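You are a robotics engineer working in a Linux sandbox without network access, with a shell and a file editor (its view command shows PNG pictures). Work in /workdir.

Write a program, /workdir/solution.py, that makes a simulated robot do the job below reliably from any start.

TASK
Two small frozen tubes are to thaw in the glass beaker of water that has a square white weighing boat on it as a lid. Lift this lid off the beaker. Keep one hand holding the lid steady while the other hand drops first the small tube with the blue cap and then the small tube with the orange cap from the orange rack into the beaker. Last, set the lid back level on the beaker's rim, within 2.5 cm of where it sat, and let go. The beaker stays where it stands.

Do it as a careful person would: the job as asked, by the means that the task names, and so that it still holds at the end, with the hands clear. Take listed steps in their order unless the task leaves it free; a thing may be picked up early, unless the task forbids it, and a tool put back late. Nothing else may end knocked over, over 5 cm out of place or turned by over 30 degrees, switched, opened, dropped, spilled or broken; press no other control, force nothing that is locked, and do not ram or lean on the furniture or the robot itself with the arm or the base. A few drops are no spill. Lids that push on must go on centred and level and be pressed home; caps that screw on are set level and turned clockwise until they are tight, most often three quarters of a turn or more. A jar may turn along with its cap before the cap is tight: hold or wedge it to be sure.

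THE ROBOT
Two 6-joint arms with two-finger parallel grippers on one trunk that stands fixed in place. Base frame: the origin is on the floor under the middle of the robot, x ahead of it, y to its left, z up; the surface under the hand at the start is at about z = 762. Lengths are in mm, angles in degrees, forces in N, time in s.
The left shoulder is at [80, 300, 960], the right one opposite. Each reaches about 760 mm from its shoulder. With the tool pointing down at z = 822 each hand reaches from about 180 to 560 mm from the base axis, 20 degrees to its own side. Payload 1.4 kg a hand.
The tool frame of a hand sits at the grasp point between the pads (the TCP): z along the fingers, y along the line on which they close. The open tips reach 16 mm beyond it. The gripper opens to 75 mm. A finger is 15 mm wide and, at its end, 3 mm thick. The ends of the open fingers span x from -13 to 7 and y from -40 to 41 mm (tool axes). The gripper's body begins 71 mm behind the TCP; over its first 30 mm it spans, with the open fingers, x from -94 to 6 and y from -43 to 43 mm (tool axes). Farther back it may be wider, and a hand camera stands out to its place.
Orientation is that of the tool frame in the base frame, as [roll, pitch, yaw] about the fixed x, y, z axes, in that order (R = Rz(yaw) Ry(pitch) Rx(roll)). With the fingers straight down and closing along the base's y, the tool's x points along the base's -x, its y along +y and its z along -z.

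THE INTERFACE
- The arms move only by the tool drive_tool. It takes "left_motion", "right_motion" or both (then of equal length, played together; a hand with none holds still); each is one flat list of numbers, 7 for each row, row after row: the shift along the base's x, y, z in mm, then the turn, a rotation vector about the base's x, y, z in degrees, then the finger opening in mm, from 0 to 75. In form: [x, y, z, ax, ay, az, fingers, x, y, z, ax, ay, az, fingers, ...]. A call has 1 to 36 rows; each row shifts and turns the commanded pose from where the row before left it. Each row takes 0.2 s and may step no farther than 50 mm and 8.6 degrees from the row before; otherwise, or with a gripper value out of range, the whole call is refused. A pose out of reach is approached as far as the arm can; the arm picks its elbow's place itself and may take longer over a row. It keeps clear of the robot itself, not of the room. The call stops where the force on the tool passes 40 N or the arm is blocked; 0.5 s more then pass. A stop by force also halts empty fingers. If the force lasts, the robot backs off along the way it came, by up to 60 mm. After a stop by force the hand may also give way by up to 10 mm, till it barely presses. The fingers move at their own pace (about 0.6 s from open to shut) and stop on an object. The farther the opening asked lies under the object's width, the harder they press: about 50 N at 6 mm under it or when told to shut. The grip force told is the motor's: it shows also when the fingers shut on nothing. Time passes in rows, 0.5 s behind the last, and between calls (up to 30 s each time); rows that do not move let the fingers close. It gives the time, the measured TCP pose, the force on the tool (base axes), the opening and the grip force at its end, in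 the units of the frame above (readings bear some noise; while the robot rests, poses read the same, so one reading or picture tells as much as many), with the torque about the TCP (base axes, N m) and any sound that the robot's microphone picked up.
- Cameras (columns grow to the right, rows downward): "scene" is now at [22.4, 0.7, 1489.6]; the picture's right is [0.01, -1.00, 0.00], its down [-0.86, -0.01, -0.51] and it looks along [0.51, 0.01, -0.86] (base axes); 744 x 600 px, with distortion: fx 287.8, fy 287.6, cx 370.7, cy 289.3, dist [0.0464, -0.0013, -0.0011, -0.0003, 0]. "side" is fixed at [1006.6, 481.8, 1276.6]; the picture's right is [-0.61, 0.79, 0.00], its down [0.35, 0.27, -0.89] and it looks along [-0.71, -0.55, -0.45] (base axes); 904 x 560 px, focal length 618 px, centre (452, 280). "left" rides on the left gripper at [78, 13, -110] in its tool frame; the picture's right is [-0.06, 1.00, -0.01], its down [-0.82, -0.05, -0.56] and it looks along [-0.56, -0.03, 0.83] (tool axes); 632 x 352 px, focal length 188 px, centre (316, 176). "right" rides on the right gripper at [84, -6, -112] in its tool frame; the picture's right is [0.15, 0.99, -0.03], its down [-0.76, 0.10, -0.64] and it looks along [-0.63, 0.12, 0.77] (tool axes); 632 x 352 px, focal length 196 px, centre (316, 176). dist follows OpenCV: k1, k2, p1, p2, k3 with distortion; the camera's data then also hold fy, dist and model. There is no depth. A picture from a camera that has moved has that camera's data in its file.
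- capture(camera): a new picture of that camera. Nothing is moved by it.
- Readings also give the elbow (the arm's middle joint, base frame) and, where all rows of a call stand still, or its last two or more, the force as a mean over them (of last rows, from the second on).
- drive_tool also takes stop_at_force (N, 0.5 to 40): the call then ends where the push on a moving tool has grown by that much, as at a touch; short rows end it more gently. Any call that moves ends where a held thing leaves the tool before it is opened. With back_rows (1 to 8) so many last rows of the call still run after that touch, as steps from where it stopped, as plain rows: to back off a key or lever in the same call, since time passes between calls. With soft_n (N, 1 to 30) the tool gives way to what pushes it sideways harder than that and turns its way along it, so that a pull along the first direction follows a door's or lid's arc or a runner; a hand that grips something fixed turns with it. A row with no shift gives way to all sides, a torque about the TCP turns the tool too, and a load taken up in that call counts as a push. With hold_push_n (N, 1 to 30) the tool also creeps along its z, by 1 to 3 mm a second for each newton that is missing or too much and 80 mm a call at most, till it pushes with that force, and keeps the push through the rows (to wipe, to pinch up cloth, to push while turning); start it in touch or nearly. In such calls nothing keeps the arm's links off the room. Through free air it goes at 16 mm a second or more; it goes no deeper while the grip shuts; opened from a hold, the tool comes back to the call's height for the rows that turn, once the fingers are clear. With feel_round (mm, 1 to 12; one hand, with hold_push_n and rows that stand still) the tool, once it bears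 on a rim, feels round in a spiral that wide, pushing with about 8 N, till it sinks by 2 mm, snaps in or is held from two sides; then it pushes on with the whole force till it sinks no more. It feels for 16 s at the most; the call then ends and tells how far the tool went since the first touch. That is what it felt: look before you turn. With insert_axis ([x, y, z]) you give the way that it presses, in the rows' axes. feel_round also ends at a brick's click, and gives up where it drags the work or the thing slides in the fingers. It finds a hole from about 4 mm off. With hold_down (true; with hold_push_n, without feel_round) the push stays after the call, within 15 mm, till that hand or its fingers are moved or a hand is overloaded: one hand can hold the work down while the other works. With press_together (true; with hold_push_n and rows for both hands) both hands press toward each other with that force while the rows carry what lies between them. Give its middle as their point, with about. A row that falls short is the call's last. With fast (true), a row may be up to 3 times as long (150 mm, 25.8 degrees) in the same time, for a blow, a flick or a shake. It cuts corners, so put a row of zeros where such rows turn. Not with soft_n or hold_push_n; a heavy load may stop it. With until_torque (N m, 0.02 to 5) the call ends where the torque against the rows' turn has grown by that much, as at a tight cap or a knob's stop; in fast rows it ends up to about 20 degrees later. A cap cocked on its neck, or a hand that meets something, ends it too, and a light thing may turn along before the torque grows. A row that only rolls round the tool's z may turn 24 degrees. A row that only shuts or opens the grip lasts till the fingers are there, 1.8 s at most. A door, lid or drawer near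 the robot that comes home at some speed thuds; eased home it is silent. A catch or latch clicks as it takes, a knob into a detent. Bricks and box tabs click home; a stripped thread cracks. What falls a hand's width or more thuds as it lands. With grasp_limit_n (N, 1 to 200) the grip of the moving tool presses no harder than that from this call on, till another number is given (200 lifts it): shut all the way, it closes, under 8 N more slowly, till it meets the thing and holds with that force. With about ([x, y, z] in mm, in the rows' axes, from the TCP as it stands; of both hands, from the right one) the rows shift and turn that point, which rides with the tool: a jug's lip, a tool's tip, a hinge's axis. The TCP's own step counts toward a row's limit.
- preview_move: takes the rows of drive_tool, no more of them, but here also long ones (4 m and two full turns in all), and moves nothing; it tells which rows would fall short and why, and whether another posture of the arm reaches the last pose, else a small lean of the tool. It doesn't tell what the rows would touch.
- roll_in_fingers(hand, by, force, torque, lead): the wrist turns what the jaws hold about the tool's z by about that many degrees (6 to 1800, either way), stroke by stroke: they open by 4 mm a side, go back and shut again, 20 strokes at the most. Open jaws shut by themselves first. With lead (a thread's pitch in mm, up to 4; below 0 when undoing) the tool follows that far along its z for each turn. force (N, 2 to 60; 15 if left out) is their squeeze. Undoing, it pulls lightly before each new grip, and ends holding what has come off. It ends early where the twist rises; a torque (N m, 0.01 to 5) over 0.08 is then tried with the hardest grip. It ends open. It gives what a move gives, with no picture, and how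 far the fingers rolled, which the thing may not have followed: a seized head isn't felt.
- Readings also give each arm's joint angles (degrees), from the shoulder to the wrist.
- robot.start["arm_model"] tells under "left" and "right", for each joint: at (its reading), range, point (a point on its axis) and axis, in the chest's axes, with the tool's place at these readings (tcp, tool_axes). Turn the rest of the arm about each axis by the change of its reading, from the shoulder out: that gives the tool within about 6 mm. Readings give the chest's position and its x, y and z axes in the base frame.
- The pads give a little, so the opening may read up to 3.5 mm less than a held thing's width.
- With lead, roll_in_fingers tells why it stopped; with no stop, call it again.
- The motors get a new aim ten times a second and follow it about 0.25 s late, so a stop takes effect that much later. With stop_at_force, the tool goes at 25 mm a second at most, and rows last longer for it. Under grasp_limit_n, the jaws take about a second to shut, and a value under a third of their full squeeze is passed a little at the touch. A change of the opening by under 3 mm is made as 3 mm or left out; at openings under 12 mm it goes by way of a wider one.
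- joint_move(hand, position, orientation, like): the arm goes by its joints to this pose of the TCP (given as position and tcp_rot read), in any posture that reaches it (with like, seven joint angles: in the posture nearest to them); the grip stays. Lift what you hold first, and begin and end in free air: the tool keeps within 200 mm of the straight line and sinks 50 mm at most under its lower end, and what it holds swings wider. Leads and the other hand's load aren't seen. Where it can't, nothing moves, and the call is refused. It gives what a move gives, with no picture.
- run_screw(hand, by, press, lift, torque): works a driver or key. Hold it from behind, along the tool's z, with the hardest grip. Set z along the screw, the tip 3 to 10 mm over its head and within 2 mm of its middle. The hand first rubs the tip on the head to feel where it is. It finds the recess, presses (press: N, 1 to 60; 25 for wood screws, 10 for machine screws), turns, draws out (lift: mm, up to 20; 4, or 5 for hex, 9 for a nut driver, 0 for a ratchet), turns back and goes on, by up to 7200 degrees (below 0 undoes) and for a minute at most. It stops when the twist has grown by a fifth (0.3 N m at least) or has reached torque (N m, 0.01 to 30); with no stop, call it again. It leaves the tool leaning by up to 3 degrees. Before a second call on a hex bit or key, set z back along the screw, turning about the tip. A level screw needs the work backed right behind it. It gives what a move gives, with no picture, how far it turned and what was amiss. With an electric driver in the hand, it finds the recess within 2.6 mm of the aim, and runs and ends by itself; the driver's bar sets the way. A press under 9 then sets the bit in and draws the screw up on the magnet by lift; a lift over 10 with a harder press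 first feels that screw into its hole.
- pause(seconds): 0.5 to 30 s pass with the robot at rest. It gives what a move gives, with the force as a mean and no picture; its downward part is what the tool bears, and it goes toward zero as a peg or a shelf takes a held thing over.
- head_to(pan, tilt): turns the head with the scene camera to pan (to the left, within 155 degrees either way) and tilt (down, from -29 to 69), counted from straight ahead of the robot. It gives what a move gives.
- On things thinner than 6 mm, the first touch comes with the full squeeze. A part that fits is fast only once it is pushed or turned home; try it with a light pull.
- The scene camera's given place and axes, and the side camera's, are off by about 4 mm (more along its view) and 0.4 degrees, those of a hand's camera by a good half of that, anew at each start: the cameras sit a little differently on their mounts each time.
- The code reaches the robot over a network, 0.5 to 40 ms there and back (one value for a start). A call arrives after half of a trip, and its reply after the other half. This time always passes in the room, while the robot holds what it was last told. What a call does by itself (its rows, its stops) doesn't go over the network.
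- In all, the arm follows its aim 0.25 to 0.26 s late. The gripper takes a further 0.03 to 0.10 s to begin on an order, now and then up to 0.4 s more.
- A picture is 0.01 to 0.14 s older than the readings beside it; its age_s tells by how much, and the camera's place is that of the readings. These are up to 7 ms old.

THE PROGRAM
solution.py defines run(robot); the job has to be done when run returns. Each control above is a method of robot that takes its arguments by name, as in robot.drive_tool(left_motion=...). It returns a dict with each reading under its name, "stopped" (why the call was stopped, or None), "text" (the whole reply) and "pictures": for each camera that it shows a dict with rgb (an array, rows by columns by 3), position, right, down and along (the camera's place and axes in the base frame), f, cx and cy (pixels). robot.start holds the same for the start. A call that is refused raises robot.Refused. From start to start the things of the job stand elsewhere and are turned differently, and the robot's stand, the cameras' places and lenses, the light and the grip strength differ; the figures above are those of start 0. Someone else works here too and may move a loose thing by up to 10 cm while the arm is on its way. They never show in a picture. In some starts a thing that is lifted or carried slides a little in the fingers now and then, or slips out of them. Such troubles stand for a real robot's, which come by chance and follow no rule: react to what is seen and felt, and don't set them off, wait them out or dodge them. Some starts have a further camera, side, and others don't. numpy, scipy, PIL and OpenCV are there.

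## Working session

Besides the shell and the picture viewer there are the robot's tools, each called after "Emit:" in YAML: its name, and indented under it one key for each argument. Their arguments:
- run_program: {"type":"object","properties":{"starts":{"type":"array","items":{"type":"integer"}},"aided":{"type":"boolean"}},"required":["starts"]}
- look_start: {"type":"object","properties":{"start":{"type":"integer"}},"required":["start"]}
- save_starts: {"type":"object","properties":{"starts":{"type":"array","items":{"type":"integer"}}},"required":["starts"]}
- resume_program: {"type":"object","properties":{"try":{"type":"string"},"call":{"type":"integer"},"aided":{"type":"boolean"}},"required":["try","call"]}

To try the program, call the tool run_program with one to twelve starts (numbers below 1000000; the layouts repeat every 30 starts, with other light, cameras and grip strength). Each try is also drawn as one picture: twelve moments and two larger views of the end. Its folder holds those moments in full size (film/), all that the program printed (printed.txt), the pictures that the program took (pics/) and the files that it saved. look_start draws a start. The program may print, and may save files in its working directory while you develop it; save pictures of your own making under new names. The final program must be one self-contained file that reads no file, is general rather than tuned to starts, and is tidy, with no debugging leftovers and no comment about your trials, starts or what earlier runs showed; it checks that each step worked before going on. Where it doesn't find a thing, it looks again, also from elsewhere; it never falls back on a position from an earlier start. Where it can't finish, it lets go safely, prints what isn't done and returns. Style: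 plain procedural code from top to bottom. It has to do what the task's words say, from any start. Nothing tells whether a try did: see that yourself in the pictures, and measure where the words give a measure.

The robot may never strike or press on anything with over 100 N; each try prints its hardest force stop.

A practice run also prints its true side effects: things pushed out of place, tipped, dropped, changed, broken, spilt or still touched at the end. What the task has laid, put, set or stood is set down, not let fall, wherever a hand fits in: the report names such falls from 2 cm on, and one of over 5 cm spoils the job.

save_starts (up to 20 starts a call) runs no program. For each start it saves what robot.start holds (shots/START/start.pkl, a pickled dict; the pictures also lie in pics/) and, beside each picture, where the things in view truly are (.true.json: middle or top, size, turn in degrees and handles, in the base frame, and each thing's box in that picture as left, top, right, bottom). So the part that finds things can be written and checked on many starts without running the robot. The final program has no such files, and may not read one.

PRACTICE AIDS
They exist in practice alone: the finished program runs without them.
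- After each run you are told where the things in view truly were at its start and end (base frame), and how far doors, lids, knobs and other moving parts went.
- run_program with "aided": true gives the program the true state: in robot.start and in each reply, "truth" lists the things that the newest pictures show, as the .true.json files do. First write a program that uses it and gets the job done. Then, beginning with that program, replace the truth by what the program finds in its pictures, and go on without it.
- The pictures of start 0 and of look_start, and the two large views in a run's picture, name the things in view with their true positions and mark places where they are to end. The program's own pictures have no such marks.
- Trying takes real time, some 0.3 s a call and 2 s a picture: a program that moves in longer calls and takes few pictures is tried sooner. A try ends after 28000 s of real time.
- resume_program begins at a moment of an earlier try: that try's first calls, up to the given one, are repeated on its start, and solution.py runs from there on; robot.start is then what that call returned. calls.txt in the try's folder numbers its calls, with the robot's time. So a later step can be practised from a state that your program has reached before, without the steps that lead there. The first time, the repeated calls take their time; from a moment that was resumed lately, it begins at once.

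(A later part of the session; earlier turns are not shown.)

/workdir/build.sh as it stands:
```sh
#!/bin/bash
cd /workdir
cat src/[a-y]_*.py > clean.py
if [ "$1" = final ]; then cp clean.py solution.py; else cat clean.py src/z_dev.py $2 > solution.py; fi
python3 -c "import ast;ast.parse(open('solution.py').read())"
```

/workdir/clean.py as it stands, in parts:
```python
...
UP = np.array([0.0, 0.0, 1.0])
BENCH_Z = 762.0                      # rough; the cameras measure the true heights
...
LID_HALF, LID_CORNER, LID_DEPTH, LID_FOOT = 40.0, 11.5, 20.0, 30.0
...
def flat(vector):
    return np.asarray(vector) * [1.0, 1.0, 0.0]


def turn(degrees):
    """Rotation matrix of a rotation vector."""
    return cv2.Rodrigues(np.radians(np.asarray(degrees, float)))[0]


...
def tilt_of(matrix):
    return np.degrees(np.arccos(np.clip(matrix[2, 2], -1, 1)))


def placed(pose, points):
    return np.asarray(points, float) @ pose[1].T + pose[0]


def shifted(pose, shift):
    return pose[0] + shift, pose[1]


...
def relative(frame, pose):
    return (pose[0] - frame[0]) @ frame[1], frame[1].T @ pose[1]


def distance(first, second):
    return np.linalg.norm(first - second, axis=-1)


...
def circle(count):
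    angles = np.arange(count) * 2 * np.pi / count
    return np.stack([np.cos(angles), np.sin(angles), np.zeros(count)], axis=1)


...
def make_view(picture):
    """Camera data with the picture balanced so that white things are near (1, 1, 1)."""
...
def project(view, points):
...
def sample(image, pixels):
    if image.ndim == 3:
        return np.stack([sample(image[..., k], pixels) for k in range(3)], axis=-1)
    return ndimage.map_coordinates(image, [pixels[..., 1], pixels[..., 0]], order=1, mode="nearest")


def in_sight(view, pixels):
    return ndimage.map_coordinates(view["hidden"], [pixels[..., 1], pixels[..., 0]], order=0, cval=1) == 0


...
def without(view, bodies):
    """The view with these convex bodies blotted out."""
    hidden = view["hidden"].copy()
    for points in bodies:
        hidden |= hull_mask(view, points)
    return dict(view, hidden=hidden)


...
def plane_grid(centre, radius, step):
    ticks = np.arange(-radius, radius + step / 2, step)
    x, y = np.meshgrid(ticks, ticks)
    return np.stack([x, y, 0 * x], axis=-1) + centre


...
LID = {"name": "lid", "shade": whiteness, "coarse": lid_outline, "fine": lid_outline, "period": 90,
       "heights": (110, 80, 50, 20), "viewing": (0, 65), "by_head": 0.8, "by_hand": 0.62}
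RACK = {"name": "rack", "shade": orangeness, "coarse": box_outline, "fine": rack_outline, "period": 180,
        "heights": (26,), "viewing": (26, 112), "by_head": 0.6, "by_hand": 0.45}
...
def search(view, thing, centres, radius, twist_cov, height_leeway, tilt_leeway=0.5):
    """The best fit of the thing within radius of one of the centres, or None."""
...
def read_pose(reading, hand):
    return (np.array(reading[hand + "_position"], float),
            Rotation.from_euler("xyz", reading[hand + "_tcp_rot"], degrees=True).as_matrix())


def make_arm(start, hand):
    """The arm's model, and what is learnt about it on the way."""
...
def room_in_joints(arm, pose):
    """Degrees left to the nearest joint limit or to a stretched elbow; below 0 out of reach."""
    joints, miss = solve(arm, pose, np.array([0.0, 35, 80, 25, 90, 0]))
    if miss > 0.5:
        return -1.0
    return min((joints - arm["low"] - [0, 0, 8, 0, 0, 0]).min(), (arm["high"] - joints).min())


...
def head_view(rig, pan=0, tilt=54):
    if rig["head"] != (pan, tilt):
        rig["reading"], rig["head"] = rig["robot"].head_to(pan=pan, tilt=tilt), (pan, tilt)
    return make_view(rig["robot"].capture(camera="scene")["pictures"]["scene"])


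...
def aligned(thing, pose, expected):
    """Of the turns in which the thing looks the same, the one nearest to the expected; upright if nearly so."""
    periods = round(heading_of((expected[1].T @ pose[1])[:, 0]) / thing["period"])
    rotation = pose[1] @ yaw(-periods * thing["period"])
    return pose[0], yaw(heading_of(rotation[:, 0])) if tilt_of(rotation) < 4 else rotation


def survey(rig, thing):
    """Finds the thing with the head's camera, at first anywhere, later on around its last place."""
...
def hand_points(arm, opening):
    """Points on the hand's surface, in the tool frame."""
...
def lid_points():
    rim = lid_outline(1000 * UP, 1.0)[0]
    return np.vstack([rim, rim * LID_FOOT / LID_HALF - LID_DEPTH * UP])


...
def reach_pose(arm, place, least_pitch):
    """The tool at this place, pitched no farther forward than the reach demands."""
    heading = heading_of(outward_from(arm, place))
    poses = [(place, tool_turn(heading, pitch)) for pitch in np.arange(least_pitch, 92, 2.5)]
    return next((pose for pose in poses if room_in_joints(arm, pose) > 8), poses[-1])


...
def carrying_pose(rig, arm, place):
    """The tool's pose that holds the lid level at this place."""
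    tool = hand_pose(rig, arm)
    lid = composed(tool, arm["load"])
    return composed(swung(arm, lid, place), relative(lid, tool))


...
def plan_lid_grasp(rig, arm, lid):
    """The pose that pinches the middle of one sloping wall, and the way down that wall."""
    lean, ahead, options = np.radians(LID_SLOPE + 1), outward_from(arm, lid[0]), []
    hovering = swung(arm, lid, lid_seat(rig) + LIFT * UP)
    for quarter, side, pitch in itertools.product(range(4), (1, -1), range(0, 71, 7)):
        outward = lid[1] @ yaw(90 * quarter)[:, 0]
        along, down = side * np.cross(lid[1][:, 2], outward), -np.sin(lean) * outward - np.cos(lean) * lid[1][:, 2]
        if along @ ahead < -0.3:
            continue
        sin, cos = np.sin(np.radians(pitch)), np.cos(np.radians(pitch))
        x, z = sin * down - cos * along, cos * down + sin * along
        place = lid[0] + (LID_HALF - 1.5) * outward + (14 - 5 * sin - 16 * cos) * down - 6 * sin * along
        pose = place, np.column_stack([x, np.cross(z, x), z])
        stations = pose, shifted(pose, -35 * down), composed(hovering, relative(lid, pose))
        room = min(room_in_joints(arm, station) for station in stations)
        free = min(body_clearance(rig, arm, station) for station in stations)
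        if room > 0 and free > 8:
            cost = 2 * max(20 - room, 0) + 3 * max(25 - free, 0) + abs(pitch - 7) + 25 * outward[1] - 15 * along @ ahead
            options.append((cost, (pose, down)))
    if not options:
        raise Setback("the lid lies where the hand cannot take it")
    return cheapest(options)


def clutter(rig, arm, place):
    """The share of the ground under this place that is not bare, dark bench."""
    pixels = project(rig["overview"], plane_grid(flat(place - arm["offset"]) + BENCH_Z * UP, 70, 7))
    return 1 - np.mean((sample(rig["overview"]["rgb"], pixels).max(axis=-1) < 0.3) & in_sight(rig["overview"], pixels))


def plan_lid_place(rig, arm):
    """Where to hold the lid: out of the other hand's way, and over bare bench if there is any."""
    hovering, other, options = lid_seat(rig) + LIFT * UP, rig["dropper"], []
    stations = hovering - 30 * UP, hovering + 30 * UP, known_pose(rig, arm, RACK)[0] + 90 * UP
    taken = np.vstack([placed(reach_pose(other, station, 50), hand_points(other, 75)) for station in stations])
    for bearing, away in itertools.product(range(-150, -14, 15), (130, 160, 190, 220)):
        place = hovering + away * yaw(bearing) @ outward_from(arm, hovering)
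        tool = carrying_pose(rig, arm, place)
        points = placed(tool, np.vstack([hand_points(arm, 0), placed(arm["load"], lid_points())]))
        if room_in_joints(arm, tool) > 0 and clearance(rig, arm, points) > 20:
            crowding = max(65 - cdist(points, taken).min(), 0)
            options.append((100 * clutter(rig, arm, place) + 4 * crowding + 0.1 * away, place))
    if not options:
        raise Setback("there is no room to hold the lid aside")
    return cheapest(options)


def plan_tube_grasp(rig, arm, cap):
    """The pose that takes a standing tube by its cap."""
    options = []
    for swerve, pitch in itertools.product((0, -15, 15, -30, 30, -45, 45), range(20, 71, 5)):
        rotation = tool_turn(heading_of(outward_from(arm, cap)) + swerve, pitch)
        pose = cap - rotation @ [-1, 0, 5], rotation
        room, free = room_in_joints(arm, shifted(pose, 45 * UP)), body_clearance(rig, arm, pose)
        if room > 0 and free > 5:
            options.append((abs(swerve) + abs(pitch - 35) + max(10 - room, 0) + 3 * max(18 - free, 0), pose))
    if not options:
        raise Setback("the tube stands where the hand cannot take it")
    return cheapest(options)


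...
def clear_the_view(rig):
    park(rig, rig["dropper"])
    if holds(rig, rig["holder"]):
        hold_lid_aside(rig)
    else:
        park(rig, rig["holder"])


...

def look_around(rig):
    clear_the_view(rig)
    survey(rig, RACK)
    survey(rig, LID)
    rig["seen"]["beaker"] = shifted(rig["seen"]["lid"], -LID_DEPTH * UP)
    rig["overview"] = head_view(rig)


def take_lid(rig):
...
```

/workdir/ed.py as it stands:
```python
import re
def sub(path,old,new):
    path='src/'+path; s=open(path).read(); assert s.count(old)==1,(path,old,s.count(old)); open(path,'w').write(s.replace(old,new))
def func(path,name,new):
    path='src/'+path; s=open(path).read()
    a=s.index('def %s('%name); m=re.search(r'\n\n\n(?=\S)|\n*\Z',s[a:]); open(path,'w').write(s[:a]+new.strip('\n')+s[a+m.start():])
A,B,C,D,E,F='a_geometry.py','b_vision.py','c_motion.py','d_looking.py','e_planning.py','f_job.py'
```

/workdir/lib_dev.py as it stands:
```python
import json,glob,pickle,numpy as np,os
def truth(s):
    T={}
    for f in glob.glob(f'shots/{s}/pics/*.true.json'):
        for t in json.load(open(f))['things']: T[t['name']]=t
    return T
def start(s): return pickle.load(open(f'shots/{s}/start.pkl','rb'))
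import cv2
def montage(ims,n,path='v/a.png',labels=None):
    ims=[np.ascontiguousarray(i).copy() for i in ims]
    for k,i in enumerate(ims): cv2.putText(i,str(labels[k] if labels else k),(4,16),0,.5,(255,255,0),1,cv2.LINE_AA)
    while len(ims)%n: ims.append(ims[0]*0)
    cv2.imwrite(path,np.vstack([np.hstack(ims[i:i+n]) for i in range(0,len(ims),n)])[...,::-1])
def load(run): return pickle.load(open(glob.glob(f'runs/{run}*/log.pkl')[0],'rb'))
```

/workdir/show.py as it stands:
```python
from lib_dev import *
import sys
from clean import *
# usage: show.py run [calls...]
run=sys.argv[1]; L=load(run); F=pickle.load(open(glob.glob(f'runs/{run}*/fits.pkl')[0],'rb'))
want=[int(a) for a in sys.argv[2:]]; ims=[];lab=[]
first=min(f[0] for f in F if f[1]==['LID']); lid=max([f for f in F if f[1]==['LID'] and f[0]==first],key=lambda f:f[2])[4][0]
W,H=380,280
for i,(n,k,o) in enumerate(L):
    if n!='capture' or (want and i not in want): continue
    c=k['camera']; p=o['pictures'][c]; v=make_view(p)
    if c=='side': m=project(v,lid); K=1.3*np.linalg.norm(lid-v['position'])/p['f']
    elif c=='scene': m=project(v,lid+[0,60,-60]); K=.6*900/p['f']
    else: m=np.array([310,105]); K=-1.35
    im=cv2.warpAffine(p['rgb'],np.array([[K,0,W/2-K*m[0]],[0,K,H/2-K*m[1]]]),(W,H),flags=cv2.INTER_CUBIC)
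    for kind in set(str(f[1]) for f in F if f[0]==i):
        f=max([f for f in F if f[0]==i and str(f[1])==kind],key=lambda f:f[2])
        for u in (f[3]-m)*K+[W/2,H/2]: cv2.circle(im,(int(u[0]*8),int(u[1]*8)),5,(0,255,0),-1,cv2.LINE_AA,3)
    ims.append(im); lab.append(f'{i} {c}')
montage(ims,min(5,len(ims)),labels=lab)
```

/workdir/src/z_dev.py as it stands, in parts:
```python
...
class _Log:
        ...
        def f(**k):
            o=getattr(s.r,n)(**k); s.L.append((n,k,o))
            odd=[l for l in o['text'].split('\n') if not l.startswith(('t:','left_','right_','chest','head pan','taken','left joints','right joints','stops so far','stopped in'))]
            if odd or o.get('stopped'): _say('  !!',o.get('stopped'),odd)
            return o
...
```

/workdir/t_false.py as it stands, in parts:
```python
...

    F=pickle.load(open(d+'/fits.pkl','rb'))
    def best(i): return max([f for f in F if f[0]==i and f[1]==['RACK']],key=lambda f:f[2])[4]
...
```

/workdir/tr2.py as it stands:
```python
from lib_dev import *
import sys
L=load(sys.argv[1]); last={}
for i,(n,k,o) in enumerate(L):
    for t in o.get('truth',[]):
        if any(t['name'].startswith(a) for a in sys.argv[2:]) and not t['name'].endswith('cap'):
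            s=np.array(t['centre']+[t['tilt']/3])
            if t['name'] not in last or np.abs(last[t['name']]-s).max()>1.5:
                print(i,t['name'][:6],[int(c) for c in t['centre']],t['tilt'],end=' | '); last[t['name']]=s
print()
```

Emit:
run_program:
  starts: [79,61,64,66]
  aided: true

```text
start 79: the program ran to its end; ended at 199 s after 102 calls; force stops 0; side effects: none; picture: runs/012_start79/film.png
truly, at the start (base frame, mm): weighing boat middle [634.0, -141.0, 850.0], turned -101.0 degrees; frozen buffer tube middle [537.0, 183.0, 774.0], turned 142.0 degrees; salt beaker middle [634.0, -141.0, 795.0], turned -101.0 degrees; master mix tube middle [567.0, 146.0, 774.0], turned -21.0 degrees; cell suspension tube cap middle [422.0, 306.0, 798.0], turned -34.0 degrees; library tube cap middle [389.0, 341.0, 798.0], turned -28.0 degrees; water blank tube cap middle [507.0, 221.0, 798.0], turned -76.0 degrees; dna tube cap middle [356.0, 375.0, 798.0], turned -72.0 degrees; cell suspension tube middle [422.0, 306.0, 774.0], turned -34.0 degrees; library tube middle [389.0, 341.0, 774.0], turned -28.0 degrees; frozen buffer tube cap middle [537.0, 183.0, 798.0], turned 142.0 degrees; water blank tube middle [507.0, 221.0, 774.0], turned -76.0 degrees; dna tube middle [356.0, 375.0, 774.0], turned -72.0 degrees; digest tube cap middle [457.0, 338.0, 798.0], turned -70.0 degrees; fresh tube cap middle [424.0, 373.0, 798.0], turned -64.0 degrees; sample rack middle [415.0, 348.0, 763.0], turned -47.0 degrees
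truly, at the end (base frame, mm): weighing boat middle [636.0, -137.0, 850.0], turned -101.0 degrees; frozen buffer tube middle [628.0, -138.0, 760.0], turned -98.0 degrees; salt beaker middle [634.0, -141.0, 795.0], turned -101.0 degrees; master mix tube middle [631.0, -150.0, 766.0], turned 148.0 degrees; dna tube cap middle [356.0, 375.0, 798.0], turned -72.0 degrees; library tube cap middle [389.0, 341.0, 798.0], turned -28.0 degrees; bead tube cap middle [391.0, 408.0, 798.0], turned -58.0 degrees; dna tube middle [356.0, 375.0, 774.0], turned -72.0 degrees; fresh tube cap middle [424.0, 373.0, 798.0], turned -64.0 degrees; cell suspension tube cap middle [422.0, 306.0, 798.0], turned -34.0 degrees; library tube middle [389.0, 341.0, 774.0], turned -28.0 degrees; bead tube middle [391.0, 408.0, 774.0], turned -58.0 degrees; digest tube cap middle [457.0, 338.0, 798.0], turned -70.0 degrees; fresh tube middle [424.0, 373.0, 774.0], turned -64.0 degrees; cell suspension tube middle [422.0, 306.0, 774.0], turned -34.0 degrees; sample rack middle [415.0, 348.0, 763.0], turned -47.0 degrees
truly, parts that move: small tip box lid turns from 0 (shut) to 115 (open) degrees: -0 at the start, -0 to -0 on the way, -0 at the end
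Setback: injected drop
Setback: the tube with the blue cap does not show in the beaker
Done: both tubes are in the beaker, and the lid is back on it.

start 61: the program ran to its end; ended at 207 s after 103 calls; force stops 0; side effects: none; picture: runs/012_start61/film.png
truly, at the start (base frame, mm): weighing boat middle [551.0, -101.0, 855.0], turned 128.0 degrees; frozen buffer tube middle [540.0, 146.0, 778.0], turned 51.0 degrees; salt beaker middle [551.0, -101.0, 800.0], turned 128.0 degrees; master mix tube middle [563.0, 104.0, 778.0], turned -91.0 degrees; library tube cap middle [379.0, 290.0, 803.0], turned -24.0 degrees; fresh tube cap middle [412.0, 326.0, 803.0], turned -60.0 degrees; cell suspension tube cap middle [415.0, 258.0, 803.0], turned -30.0 degrees; digest tube cap middle [447.0, 293.0, 803.0], turned -66.0 degrees; dna tube cap middle [344.0, 323.0, 803.0], turned -68.0 degrees; bead tube cap middle [376.0, 358.0, 803.0], turned -54.0 degrees; library tube middle [379.0, 290.0, 778.0], turned -24.0 degrees; fresh tube middle [412.0, 326.0, 778.0], turned -60.0 degrees; sample rack middle [404.0, 300.0, 768.0], turned -43.0 degrees; cell suspension tube middle [415.0, 258.0, 778.0], turned -30.0 degrees; digest tube middle [447.0, 293.0, 778.0], turned -66.0 degrees; dna tube middle [344.0, 323.0, 778.0], turned -68.0 degrees
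truly, at the end (base frame, mm): weighing boat middle [552.0, -100.0, 855.0], turned 128.0 degrees; frozen buffer tube middle [549.0, -109.0, 764.0], turned -124.0 degrees; salt beaker middle [551.0, -101.0, 800.0], turned 128.0 degrees; master mix tube middle [551.0, -94.0, 770.0], turned -62.0 degrees; dna tube cap middle [344.0, 323.0, 803.0], turned -68.0 degrees; bead tube cap middle [376.0, 358.0, 803.0], turned -54.0 degrees; library tube cap middle [379.0, 290.0, 803.0], turned -24.0 degrees; fresh tube cap middle [412.0, 326.0, 803.0], turned -60.0 degrees; dna tube middle [344.0, 323.0, 778.0], turned -68.0 degrees; bead tube middle [376.0, 358.0, 778.0], turned -54.0 degrees; library tube middle [379.0, 290.0, 778.0], turned -24.0 degrees; cell suspension tube cap middle [415.0, 258.0, 803.0], turned -30.0 degrees; fresh tube middle [412.0, 326.0, 778.0], turned -60.0 degrees; digest tube cap middle [447.0, 293.0, 803.0], turned -66.0 degrees; sample rack middle [404.0, 300.0, 768.0], turned -43.0 degrees; cell suspension tube middle [415.0, 258.0, 778.0], turned -30.0 degrees
Setback: injected drop
Setback: injected drop
Done: both tubes are in the beaker, and the lid is back on it.

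start 64: the program ran to its end; ended at 188 s after 103 calls; force stops 0; side effects: none; picture: runs/012_start64/film.png
truly, at the start (base frame, mm): weighing boat middle [522.0, -160.0, 864.0], turned -145.0 degrees; frozen buffer tube middle [547.0, 92.0, 788.0], turned -68.0 degrees; salt beaker middle [522.0, -160.0, 809.0], turned -145.0 degrees; master mix tube middle [532.0, 46.0, 788.0], turned -28.0 degrees; library tube cap middle [568.0, 311.0, 812.0], turned -73.0 degrees; cell suspension tube cap middle [567.0, 263.0, 812.0], turned -79.0 degrees; dna tube cap middle [570.0, 359.0, 812.0], turned -117.0 degrees; library tube middle [568.0, 311.0, 788.0], turned -73.0 degrees; cell suspension tube middle [567.0, 263.0, 788.0], turned -79.0 degrees; dna tube middle [570.0, 359.0, 788.0], turned -117.0 degrees; small pipette tip middle [600.0, -309.0, 790.0], turned -28.0 degrees; sample rack middle [592.0, 298.0, 777.0], turned -92.0 degrees; small pipette tip middle [611.0, -341.0, 790.0], turned -28.0 degrees; fresh tube cap middle [616.0, 310.0, 812.0], turned -109.0 degrees; small tip box lid middle [626.0, -308.0, 823.0], turned to -0.0 degrees (shut 0.0, open 115.0); digest tube cap middle [614.0, 262.0, 812.0], turned -115.0 degrees
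truly, at the end (base frame, mm): weighing boat middle [525.0, -160.0, 864.0], turned -145.0 degrees; frozen buffer tube middle [528.0, -170.0, 774.0], turned -99.0 degrees; salt beaker middle [522.0, -160.0, 809.0], turned -145.0 degrees; master mix tube middle [530.0, -154.0, 780.0], turned -129.0 degrees; dna tube cap middle [570.0, 359.0, 812.0], turned -117.0 degrees; library tube cap middle [568.0, 311.0, 812.0], turned -73.0 degrees; cell suspension tube cap middle [567.0, 263.0, 812.0], turned -79.0 degrees; dna tube middle [570.0, 359.0, 788.0], turned -117.0 degrees; library tube middle [568.0, 311.0, 788.0], turned -73.0 degrees; frozen buffer tube cap middle [504.0, -168.0, 774.0], turned -99.0 degrees; cell suspension tube middle [567.0, 263.0, 788.0], turned -79.0 degrees; small pipette tip middle [600.0, -309.0, 790.0], turned -28.0 degrees; master mix tube cap middle [513.0, -138.0, 775.0], turned -129.0 degrees; bead tube cap middle [618.0, 357.0, 812.0], turned -103.0 degrees; fresh tube cap middle [616.0, 310.0, 812.0], turned -109.0 degrees; small pipette tip middle [611.0, -341.0, 790.0], turned -28.0 degrees
truly, parts that move: small tip box lid turns from 0 (shut) to 115 (open) degrees: -0 at the start, -0 to -0 on the way, -0 at the end; top tube drawer slides from 0 (shut) to 440 (open) mm: 0 at the start, 0 to 0 on the way, 0 at the end; medium tip box lid turns from 0 (shut) to 115 (open) degrees: 105.1 at the start, 105.1 to 105.1 on the way, 105.1 at the end
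Setback: injected drop
Setback: injected drop
Done: both tubes are in the beaker, and the lid is back on it.

start 66: the program ran to its end; ended at 99 s after 73 calls; force stops 0; side effects: boat s1 on the floor; boat s1 was dropped, not set down; picture: runs/012_start66/film.png
truly, at the start (base frame, mm): weighing boat middle [579.0, -138.0, 860.0], turned -77.0 degrees; frozen buffer tube middle [484.0, 227.0, 784.0], turned 167.0 degrees; salt beaker middle [579.0, -138.0, 805.0], turned -77.0 degrees; master mix tube middle [521.0, 195.0, 784.0], turned 19.0 degrees; water blank tube cap middle [448.0, 258.0, 808.0], turned -66.0 degrees; cell suspension tube cap middle [357.0, 354.0, 808.0], turned -26.0 degrees; primer tube cap middle [480.0, 294.0, 808.0], turned -52.0 degrees; digest tube cap middle [387.0, 391.0, 808.0], turned -62.0 degrees; water blank tube middle [448.0, 258.0, 784.0], turned -66.0 degrees; cell suspension tube middle [357.0, 354.0, 784.0], turned -26.0 degrees; primer tube middle [480.0, 294.0, 784.0], turned -52.0 degrees; frozen buffer tube cap middle [484.0, 227.0, 808.0], turned 167.0 degrees; library tube cap middle [320.0, 385.0, 808.0], turned -20.0 degrees; digest tube middle [387.0, 391.0, 784.0], turned -62.0 degrees; light balance tube cap middle [516.0, 263.0, 808.0], turned -58.0 degrees; fresh tube cap middle [350.0, 422.0, 808.0], turned -56.0 degrees
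truly, at the end (base frame, mm): weighing boat middle [423.0, -214.0, 10.0], turned -21.0 degrees; frozen buffer tube middle [484.0, 227.0, 784.0], turned 167.0 degrees; salt beaker middle [579.0, -138.0, 805.0], turned -77.0 degrees; master mix tube middle [521.0, 195.0, 784.0], turned 19.0 degrees; library tube cap middle [320.0, 385.0, 808.0], turned -20.0 degrees; cell suspension tube cap middle [357.0, 354.0, 808.0], turned -26.0 degrees; dna tube cap middle [282.0, 415.0, 808.0], turned -64.0 degrees; fresh tube cap middle [350.0, 422.0, 808.0], turned -56.0 degrees; digest tube cap middle [387.0, 391.0, 808.0], turned -62.0 degrees; bead tube cap middle [313.0, 452.0, 808.0], turned -50.0 degrees; library tube middle [320.0, 385.0, 784.0], turned -20.0 degrees; cell suspension tube middle [357.0, 354.0, 784.0], turned -26.0 degrees; dna tube middle [282.0, 415.0, 784.0], turned -64.0 degrees; sample rack middle [344.0, 395.0, 773.0], turned -39.0 degrees; fresh tube middle [350.0, 422.0, 784.0], turned -56.0 degrees; digest tube middle [387.0, 391.0, 784.0], turned -62.0 degrees
Setback: injected drop
Setback: the lid is nowhere to be seen
Setback: the lid is nowhere to be seen
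Setback: the lid is nowhere to be seen
Setback: the lid is nowhere to be seen
Setback: the lid is nowhere to be seen
Setback: the lid is nowhere to be seen
Setback: the lid is nowhere to be seen
Setback: the lid is nowhere to be seen
Setback: the lid is nowhere to be seen
Not done: the tube with the blue cap is not in the beaker; the tube with the orange cap is not in the beaker; the lid is not back on the beaker
```

```bash
cd /workdir && sed -n '/fingers right/,/nowhere/p' runs/012_start66/dev.txt | cut -c1-170; python3 tr2.py 012_start66 weighing; python3 show.py 012_start66 6 14 17; cp v/a.png v/b.png; grep -E 'water|lying' runs/012_start79/dev.txt | tr '\n' ';'; python3 show.py 012_start79 $(grep -E 'water blue' runs/012_start79/dev.txt | sed 's/\].*//;s/\[//' | head -3);  python3 -c "
import cv2,numpy as np
cv2.imwrite('v/a.png',np.vstack([cv2.imread(f'v/{k}.png') for k in 'ba']))"
```

```text
[15] fingers right (0.0,) 2.4 16.9
[16] move right 25.8 to [585.3 -175.7 898. ] p 36 err [0.4 0.5 1. ] w 2.4
[17] held [579.2 -136.4 895.4] y14 t1 [6.5 34.7 17.6] [84, 70, 78, 32, 29, 23, 21]
[18] !! None ['heard: thud']
[19] INJECT lid [611.8 -289.9 896.9] 0.0
[19] SETBACK injected drop []
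[20] move right 35.8 to [294.8 -350. 1012. ] p 15 err [-0.5 2. 1.5] w 0.0
[25] SETBACK the lid is nowhere to be seen [38, 25, 50, 21, 40, 27, 25, 33, 42, 30, 27, 41, 45, 30, 31, 36]
0 weighi [579, -138, 860] 0 | 16 weighi [579, -138, 892] 1 | 18 weighi [423, -214, 11] 1 | 
[36] lying blue None;[36] lying blue (array([578.7, 67.2, 758.7]), -72);[38] lying blue (array([577.6, 63.7, 758.7]), -78);[40] lying blue None;[42] in water blue False;[44] in water blue False;[47] in water blue False;[51] lying blue None;[51] lying blue (array([578.7, 65.7, 759.3]), -72);[53] lying blue (array([576.1, 65.2, 759.3]), -78);[55] lying blue (array([576. , 67. , 759.3]), -84);[70] in water blue True;[89] in water orange True;
```

View /workdir/v/a.png

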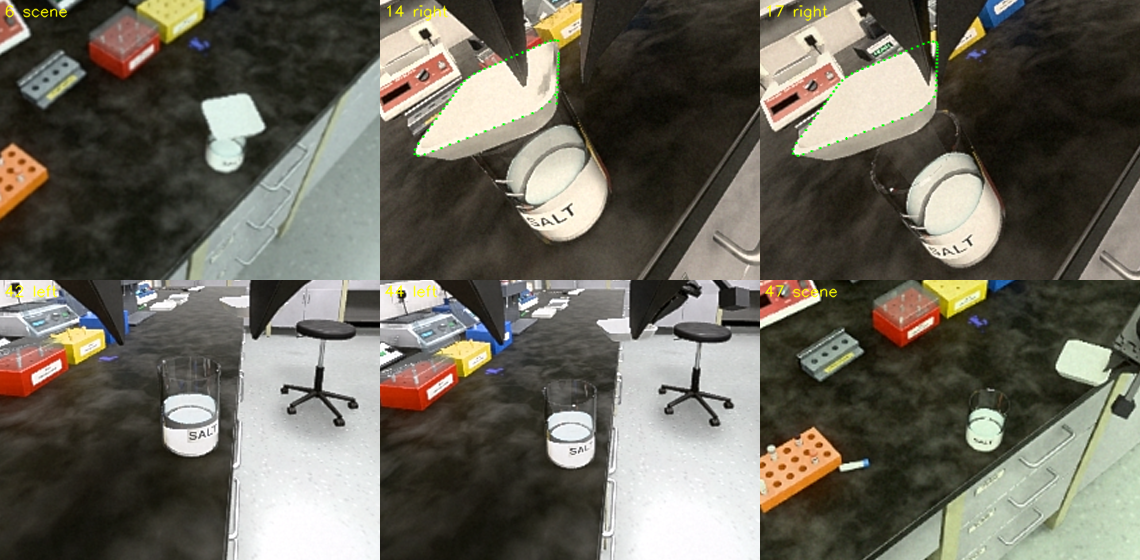

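```bash
cd /workdir && python3 - <<'P'
from lib_dev import *
from clean import *
import re
ims=[];lab=[];seen=set();sl=[]
for d in sorted(glob.glob('runs/0*'))[::-1]:
    if not os.path.exists(d+'/dev.txt'): continue
    T=open(d+'/dev.txt').read()
    h=[np.array(x.split(),float) for x in re.findall(r'held \[[^\]]*\] y\S+ t\S+ \[([^\]]*)\]',T)]
    if len(h)>1 and 'INJECT r' not in T and 'INJECT lid' not in T: sl.append(round(float(max(distance(x,h[0]) for x in h)),1))
    s=int(d.split('start')[1])%30
    m=re.search(r'\[(\d+)\] seen left rack',T)
    if s in seen or not m or not h: continue
    seen.add(s); L=pickle.load(open(d+'/log.pkl','rb'))
    p=placed(read_pose(L[int(m.group(1))-1][2],'right'),h[0])
    pic=[o['pictures']['scene'] for n,k,o in L if n=='capture' and k['camera']=='scene'][0]; v=make_view(pic)
    g=plane_grid(np.array([580,-130,762.]),330,3)
    im=np.clip(sample(pic['rgb'].astype(float),project(v,g))*1.3,0,255).astype(np.uint8)
    c=((p[:2]-[250,-460])/3).astype(int); cv2.circle(im,tuple(c.tolist()),14,(0,255,0),1)
    ims.append(im.transpose(1,0,2)[::-1,::-1]); lab.append(s)
print(sl); montage(ims,7,labels=lab)
P
```

```text
[0.9, 6.2, 0.9, 1.6, 0.6, 1.3, 1.3, 2.3, 1.1, 0.5, 0.7, 0.9, 10.3, 0.4, 0.5, 1.5, 0.8, 0.7, 1.3, 1.0, 2.0, 0.5]
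```

View /workdir/v/a.png

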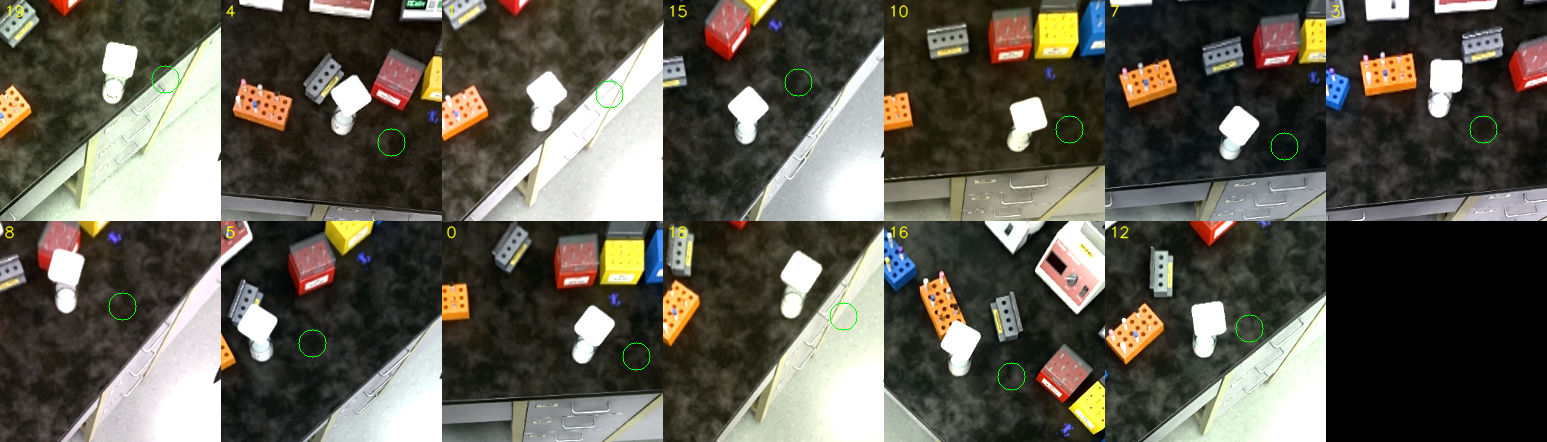

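```bash
cd /workdir && python3 - <<'P'
from lib_dev import *
from clean import *
import re
for d in sorted(glob.glob('runs/0*'))[::-1]:
    if not os.path.exists(d+'/dev.txt'): continue
    T=open(d+'/dev.txt').read()
    h=[np.array(x.split(),float) for x in re.findall(r'held \[[^\]]*\] y\S+ t\S+ \[([^\]]*)\]',T)]
    if len(h)>1 and 'INJECT r' not in T and 'INJECT lid' not in T and max(distance(x,h[0]) for x in h)>3:
        print(d); print('\n'.join(l[:130] for l in T.split('\n') if re.search('held|fingers right|!!',l)))
        print([l[:100] for l in T.split('\n') if 'seen right lid' in l][-2:])
P
python3 tr2.py 012_start64 weighing
```

```text
runs/012_start64
[15] fingers right (0.0,) 2.4 10.8
[17] held [515.4 -155.1 913.2] y36 t1 [0.7 34.2 15.6] [93, 83, 85, 41, 35, 14, 6]
[94] held [519.3 -153. 909.7] y36 t1 [2.3 33.4 20.1] [99, 88, 92, 32, 35, 23, 7]
[96] held [518.8 -153.8 894.8] y36 t0 [1.7 33.3 21.1] [100, 92, 91, 40, 37, 21, 11]
[98] held [519.2 -153.7 884.9] y36 t1 [1.8 33.7 21.7] [100, 91, 92, 36, 41, 19, 6]
[99] fingers right (32.0,) 32.4 0.0
['[14] seen right lid [518.3 -154. 884.2] y35 t0 86 tw [4.9 1.3 -0.2] [86, 86, 37, 19, 35]', '[102] seen right lid [526.6 -162. 882.9] y35 t4 100 tw [4.9 1.3 -0.3] [100, 46, 32, 28]']
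runs/008_start900018
[15] fingers right (0.0,) 2.4 12.3
[17] held [633.4 -179.8 913.7] y60 t2 [1.8 33.4 18.2] [90, 84, 81, 35, 31, 22, 23]
[61] held [632.7 -174.3 899.6] y60 t4 [5.5 31.5 26. ] [93, 64, 84, 30, 21, 20, 13]
[64] held [634.5 -175.6 887.5] y60 t0 [5.4 31.6 27.5] [98, 89, 89, 38, 37, 24, 9]
[66] held [634.8 -177. 883.1] y60 t0 [5.3 32.3 27.8] [98, 89, 82, 29, 38, 21, 17]
[67] fingers right (32.0,) 31.8 0.2
['[14] seen right lid [633.3 -176.7 882.6] y60 t0 98 tw [2.3 2.7 -0.9] [98, 98, 31, 16, 95]', '[70] seen right lid [638.3 -179.7 883.1] y60 t1 91 tw [2.3 2.7 -0.9] [91, 72, 43, 71]']
0 weighi [522, -160, 864] 0 | 16 weighi [520, -161, 893] 1 | 18 weighi [486, -309, 894] 0 | 93 weighi [525, -160, 888] 0 | 95 weighi [524, -161, 874] 1 | 97 weighi [524, -160, 865] 1 | 
```

```bash
cd /workdir && python3 - <<'P'
from lib_dev import *
from clean import *
np.set_printoptions(precision=1,suppress=True)
L=load('012_start64')
for i,(n,k,o) in enumerate(L):
    b=[t for t in o.get('truth',[]) if t['name']=='weighing boat']
    if b and n=='drive_tool' and 14<i<100 and (i%4==0 or i<20 or i>90):
        p=read_pose(o,'right'); print(i,o['t'],list(k)[-1][0],(np.array(b[0]['centre'])-p[0])@p[1],b[0]['tilt'],o['right_width'],o['right_gripper_force'],end=' | ')
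print()
L=load('008_start900018')
print([(i,o['right_width'],o['right_gripper_force']) for i,(n,k,o) in enumerate(L) if n=='drive_tool' and 14<i<68 and i%3==0])
P
python3 show.py 008_start900018 14 17 61 64 66; cp v/a.png v/b.png; python3 show.py 012_start64 14 17 94 96 98; python3 -c "
import cv2,numpy as np
cv2.imwrite('v/a.png',np.vstack([cv2.imread(f'v/{k}.png') for k in 'ba']))"
```

```text
15 24.9 r [-3.8 23.7 37.7] 1 2.4 10.8 | 16 27.1 r [-3.4 23.6 37.3] 1 2.4 10.8 | 18 30.9 r [ 3.8 25.4 37.1] 0 2.4 10.8 | 19 35.5 l [ 3.8 25.4 37.1] 0 2.4 11.3 | 28 47.7 l [ 3.8 25.4 37.1] 0 2.4 11.4 | 32 56.9 l [ 3.8 25.4 37.1] 0 2.4 11.2 | 36 69.0 l [ 3.8 25.4 37.1] 0 2.4 11.1 | 40 74.3 l [ 3.8 25.4 37.1] 0 2.4 10.4 | 52 95.6 l [ 3.8 25.4 37.1] 0 2.4 10.8 | 56 102.9 l [ 3.8 25.4 37.1] 0 2.4 11.1 | 60 108.2 l [ 3.8 25.4 37.1] 0 2.4 10.3 | 68 122.6 l [ 3.8 25.4 37.1] 0 2.4 10.4 | 72 130.7 l [ 3.8 25.4 37.1] 0 2.4 11.5 | 76 139.0 l [ 3.9 25.4 37.1] 0 2.4 10.9 | 80 145.7 l [ 3.8 25.4 37.1] 0 2.4 11.0 | 88 159.0 l [ 3.8 25.4 37.1] 0 2.4 11.2 | 92 168.6 l [ 3.8 25.4 37.1] 0 2.4 10.4 | 93 172.0 r [-2.7 22.3 43.8] 0 2.4 10.3 | 95 174.1 r [-3.  21.7 43.6] 1 2.4 10.6 | 97 176.0 r [-2.  22.6 43.4] 1 2.4 11.1 | 99 177.5 r [-2.1 22.9 44.7] 0 32.4 0.0 | 
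[(15, 2.4, 12.3), (18, 2.4, 11.9), (21, 2.4, 11.7), (27, 2.4, 11.8), (36, 2.4, 11.9), (42, 2.4, 11.2), (45, 2.4, 11.6), (48, 2.4, 11.4), (51, 2.4, 11.4), (57, 2.4, 11.7), (60, 2.1, 10.5), (63, 2.1, 10.0)]
```

View /workdir/v/a.png

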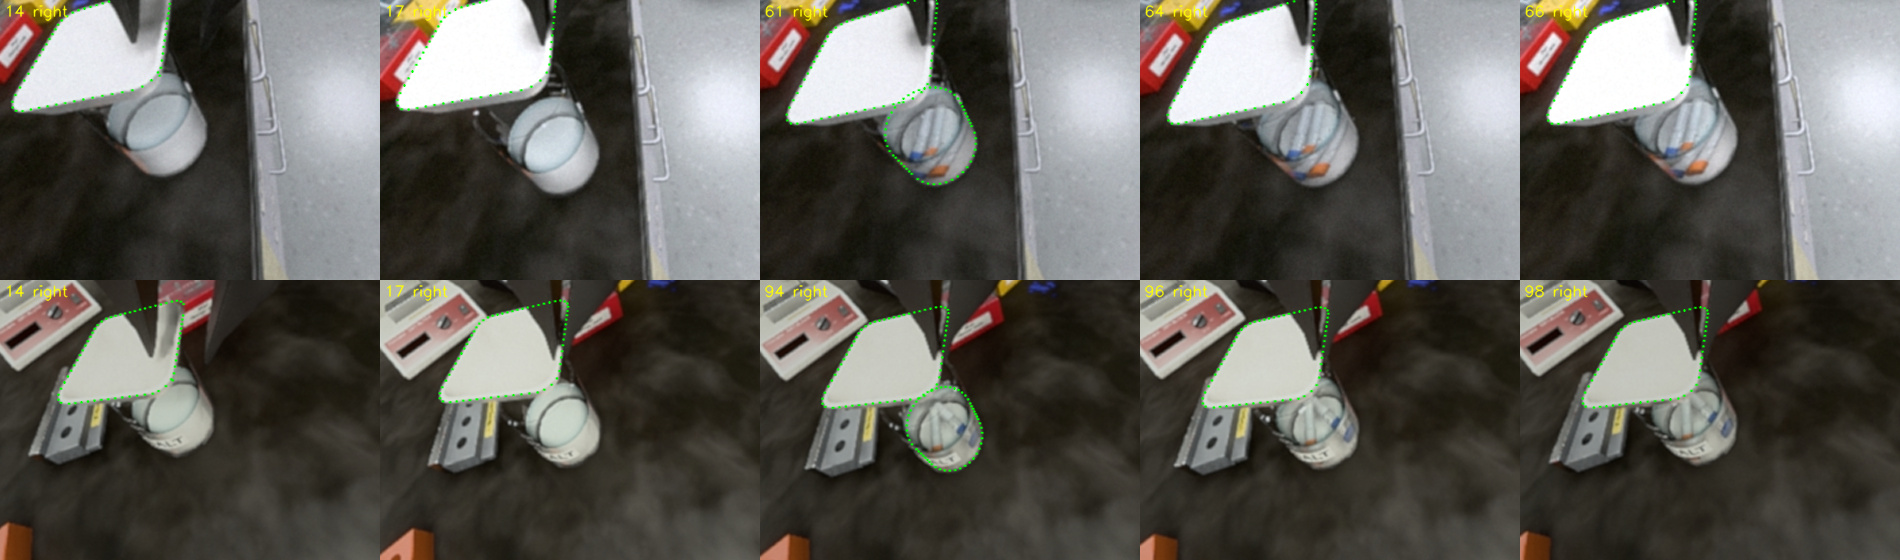

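```bash
cd /workdir && cat > t_depth.py <<'P'
from lib_dev import *
from clean import *
import re,sys
for d in sorted(sum([glob.glob('runs/'+a+'*') for a in sys.argv[1:]],[])):
    if not os.path.exists(d+'/dev.txt'): continue
    T=open(d+'/dev.txt').read(); F=pickle.load(open(d+'/fits.pkl','rb')); L=pickle.load(open(d+'/log.pkl','rb'))
    hs=list(re.finditer(r'\[(\d+)\] held',T))
    if not hs: continue
    ms=re.findall(r'seen right lid .* t\d+ (\d+) tw \[([^\]]*)\]',T[:hs[0].start()]); tw=np.array(ms[-1][1].split(),float); out=[]
    for h in (hs[0],hs[-1]):
        i=int(h.group(1)); lid=max([f for f in F if f[0]==i and f[1]==['LID']],key=lambda f:f[2])[4]
        p=read_pose(L[i-1][2],'right'); p=p[0],p[1]@turn(tw)
        out.append(round(float((-(placed(p,[[-3,0,16],[5,0,16]])-lid[0])@lid[1][:,2]).max()),1))
    cam=(placed(p,make_arm(L[0][2],'right')['camera'][0])-lid[0])@lid[1][:,2]
    print(d[5:].replace('start',''),'depth',out,'p',round(180-tilt_of(p[1])),'cam',round(cam),'sc',[int(m[0]) for m in ms[-3:]],'F',L[i-1][2]['right_gripper_force'],end=' | ')
P
python3 t_depth.py 007 008 009 011 012
```

```text
007_31 depth [13.0, 13.0] p 24 cam 91 sc [97, 96, 98] F 18.2 | 007_37 depth [13.3, 13.5] p 23 cam 89 sc [93, 99, 91] F 19.9 | 007_38 depth [13.8, 13.8] p 47 cam 25 sc [87, 93, 86] F 14.6 | 007_46 depth [11.1, 9.5] p 23 cam 93 sc [98, 96, 89] F 12.7 | 008_1235 depth [13.4, 13.5] p 23 cam 89 sc [97, 100, 98] F 11.3 | 008_303 depth [13.7, 12.6] p 29 cam 66 sc [98, 97, 91] F 18.9 | 008_31 depth [13.7, 14.3] p 23 cam 89 sc [97, 100, 98] F 17.6 | 008_38 depth [11.1, 11.7] p 47 cam 26 sc [87, 93, 83] F 13.8 | 008_4512 depth [14.0, 13.0] p 25 cam 78 sc [92, 96, 89] F 19.4 | 008_5416 depth [12.5, 12.9] p 23 cam 92 sc [97, 98, 87] F 12.2 | 008_70009 depth [14.2, 13.8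] p 35 cam 53 sc [98, 97, 91] F 13.7 | 008_900018 depth [11.1, 2.9] p 28 cam 85 sc [96, 98, 98] F 10.3 | 009_60 depth [13.9, 13.8] p 23 cam 88 sc [83, 78, 94] F 16.5 | 009_65 depth [12.7, 13.3] p 23 cam 92 sc [96, 98, 93] F 24.6 | 009_67 depth [13.6, 13.5] p 22 cam 90 sc [93, 89, 89] F 19.9 | 009_68 depth [14.6, 14.8] p 46 cam 24 sc [91, 83, 76] F 18.2 | 009_79 depth [13.2, 13.2] p 35 cam 51 sc [97, 93, 88] F 18.4 | 011_61 depth [13.5, 14.2] p 23 cam 91 sc [85, 92, 94] F 9.5 | 011_63 depth [14.3, 14.9] p 30 cam 63 sc [97, 96, 77] F 12.1 | 011_67 depth [11.1, 11.5] p 23 cam 94 sc [92, 89, 87] F 19.3 | 011_70 depth [13.1, 13.7] p 25 cam 83 sc [90, 98, 89] F 14.1 | 011_75 depth [11.7, 11.7] p 23 cam 91 sc [99, 95, 98] F 17.3 | 011_79 depth [12.9, 13.0] p 35 cam 52 sc [98, 90, 89] F 18.3 | 012_61 depth [13.7, 13.6] p 23 cam 91 sc [87, 91, 94] F 17.8 | 012_64 depth [13.5, 7.7] p 24 cam 94 sc [81, 89, 86] F 11.1 | 012_66 depth [10.8, 10.8] p 36 cam 58 sc [96, 95, 86] F 17.5 | 012_79 depth [13.5, 13.8] p 35 cam 51 sc [96, 90, 88] F 18.3 | 
```

```bash
cd /workdir && python3 - <<'P'
from ed import *
sub(E,'(14 - 5 * sin - 16 * cos) * down','(17 - 5 * sin - 16 * cos) * down')
sub(E,'cap - rotation @ [-1, 0, 5]','cap - rotation @ [-3, 0, 2]')
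func(E,'clutter','''
def clutter(rig, arm, place):
    """The share of the ground under this place that is not bare, dark bench."""
    view = rig["overview"]
    pixels = project(view, plane_grid(flat(place - arm["offset"]) + BENCH_Z * UP, 70, 7))
    return np.mean((sample(view["rgb"], pixels).max(axis=-1) > 0.3) & in_sight(view, pixels))
''')
func(F,'look_around','''
def look_around(rig):
    clear_the_view(rig)
    survey(rig, RACK)
    survey(rig, LID)
    rig["seen"]["beaker"] = shifted(rig["seen"]["lid"], -LID_DEPTH * UP)
    rig["overview"] = without(head_view(rig), [placed(rig["seen"]["lid"], 1.1 * lid_points())])
''')
sub(E,'range(-150, -14, 15), (130, 160, 190, 220)','range(-150, 1, 10), (115, 130, 150, 175, 205)')
P
./build.sh; cat > t_place.py <<'P'
from lib_dev import *
from clean import *
import time
ims=[];lab=[]
for s in range(20):
    ds=[d for d in sorted(glob.glob('runs/0*')) if int(d.split('start')[1])%30==s and os.path.exists(d+'/log.pkl')]
    L=pickle.load(open(ds[-1]+'/log.pkl','rb')); st=L[0][2]
    pic=[o['pictures']['scene'] for n,k,o in L if n=='capture' and k['camera']=='scene'][0]; v=make_view(pic)
    rig={'holder':make_arm(st,'right'),'dropper':make_arm(st,'left'),'seen':{}}
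    for th in (LID,RACK): 
        f=search(v,th,[np.array([540,0,762.+th['heights'][0]])],480,np.eye(3),.1); rig['seen'][th['name']]=aligned(th,f['pose'],f['pose'])
    lid=rig['seen']['lid']; rig['seen']['beaker']=shifted(lid,-20*UP); rig['overview']=without(v,[placed(lid,1.1*lid_points())]); arm=rig['holder']
    t=time.time(); g,_=plan_lid_grasp(rig,arm,lid); arm['load']=relative(g,lid)
    rig['reading']={'right_position':g[0]+30*UP,'right_tcp_rot':Rotation.from_matrix(g[1]).as_euler('xyz',degrees=True)}
    p=plan_lid_place(rig,arm); t=time.time()-t
    G=plane_grid(np.array([580,-130,762.]),330,3)
    im=np.clip(sample(pic['rgb'].astype(float),project(v,G))*1.3,0,255).astype(np.uint8)
    px=lambda q:tuple(((q[:2]-[250,-460])/3).astype(int).tolist())
    tool=carrying_pose(rig,arm,p)
    for q in placed(tool,np.vstack([hand_points(arm,0),placed(arm['load'],lid_points())])): cv2.circle(im,px(q),0,(0,255,0),1)
    for q in placed(reach_pose(rig['dropper'],lid[0],50),hand_points(rig['dropper'],75)): cv2.circle(im,px(q),0,(255,0,255),1)
    ims.append(im.transpose(1,0,2)[::-1,::-1]); lab.append(f'{s} p{180-tilt_of(g[1]):.0f} c{clutter(rig,arm,p):.2f} r{room_in_joints(arm,tool):.0f} {t:.1f}s')
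montage(ims,7,labels=lab)
P
python3 t_place.py
```

```text
(no output)
```

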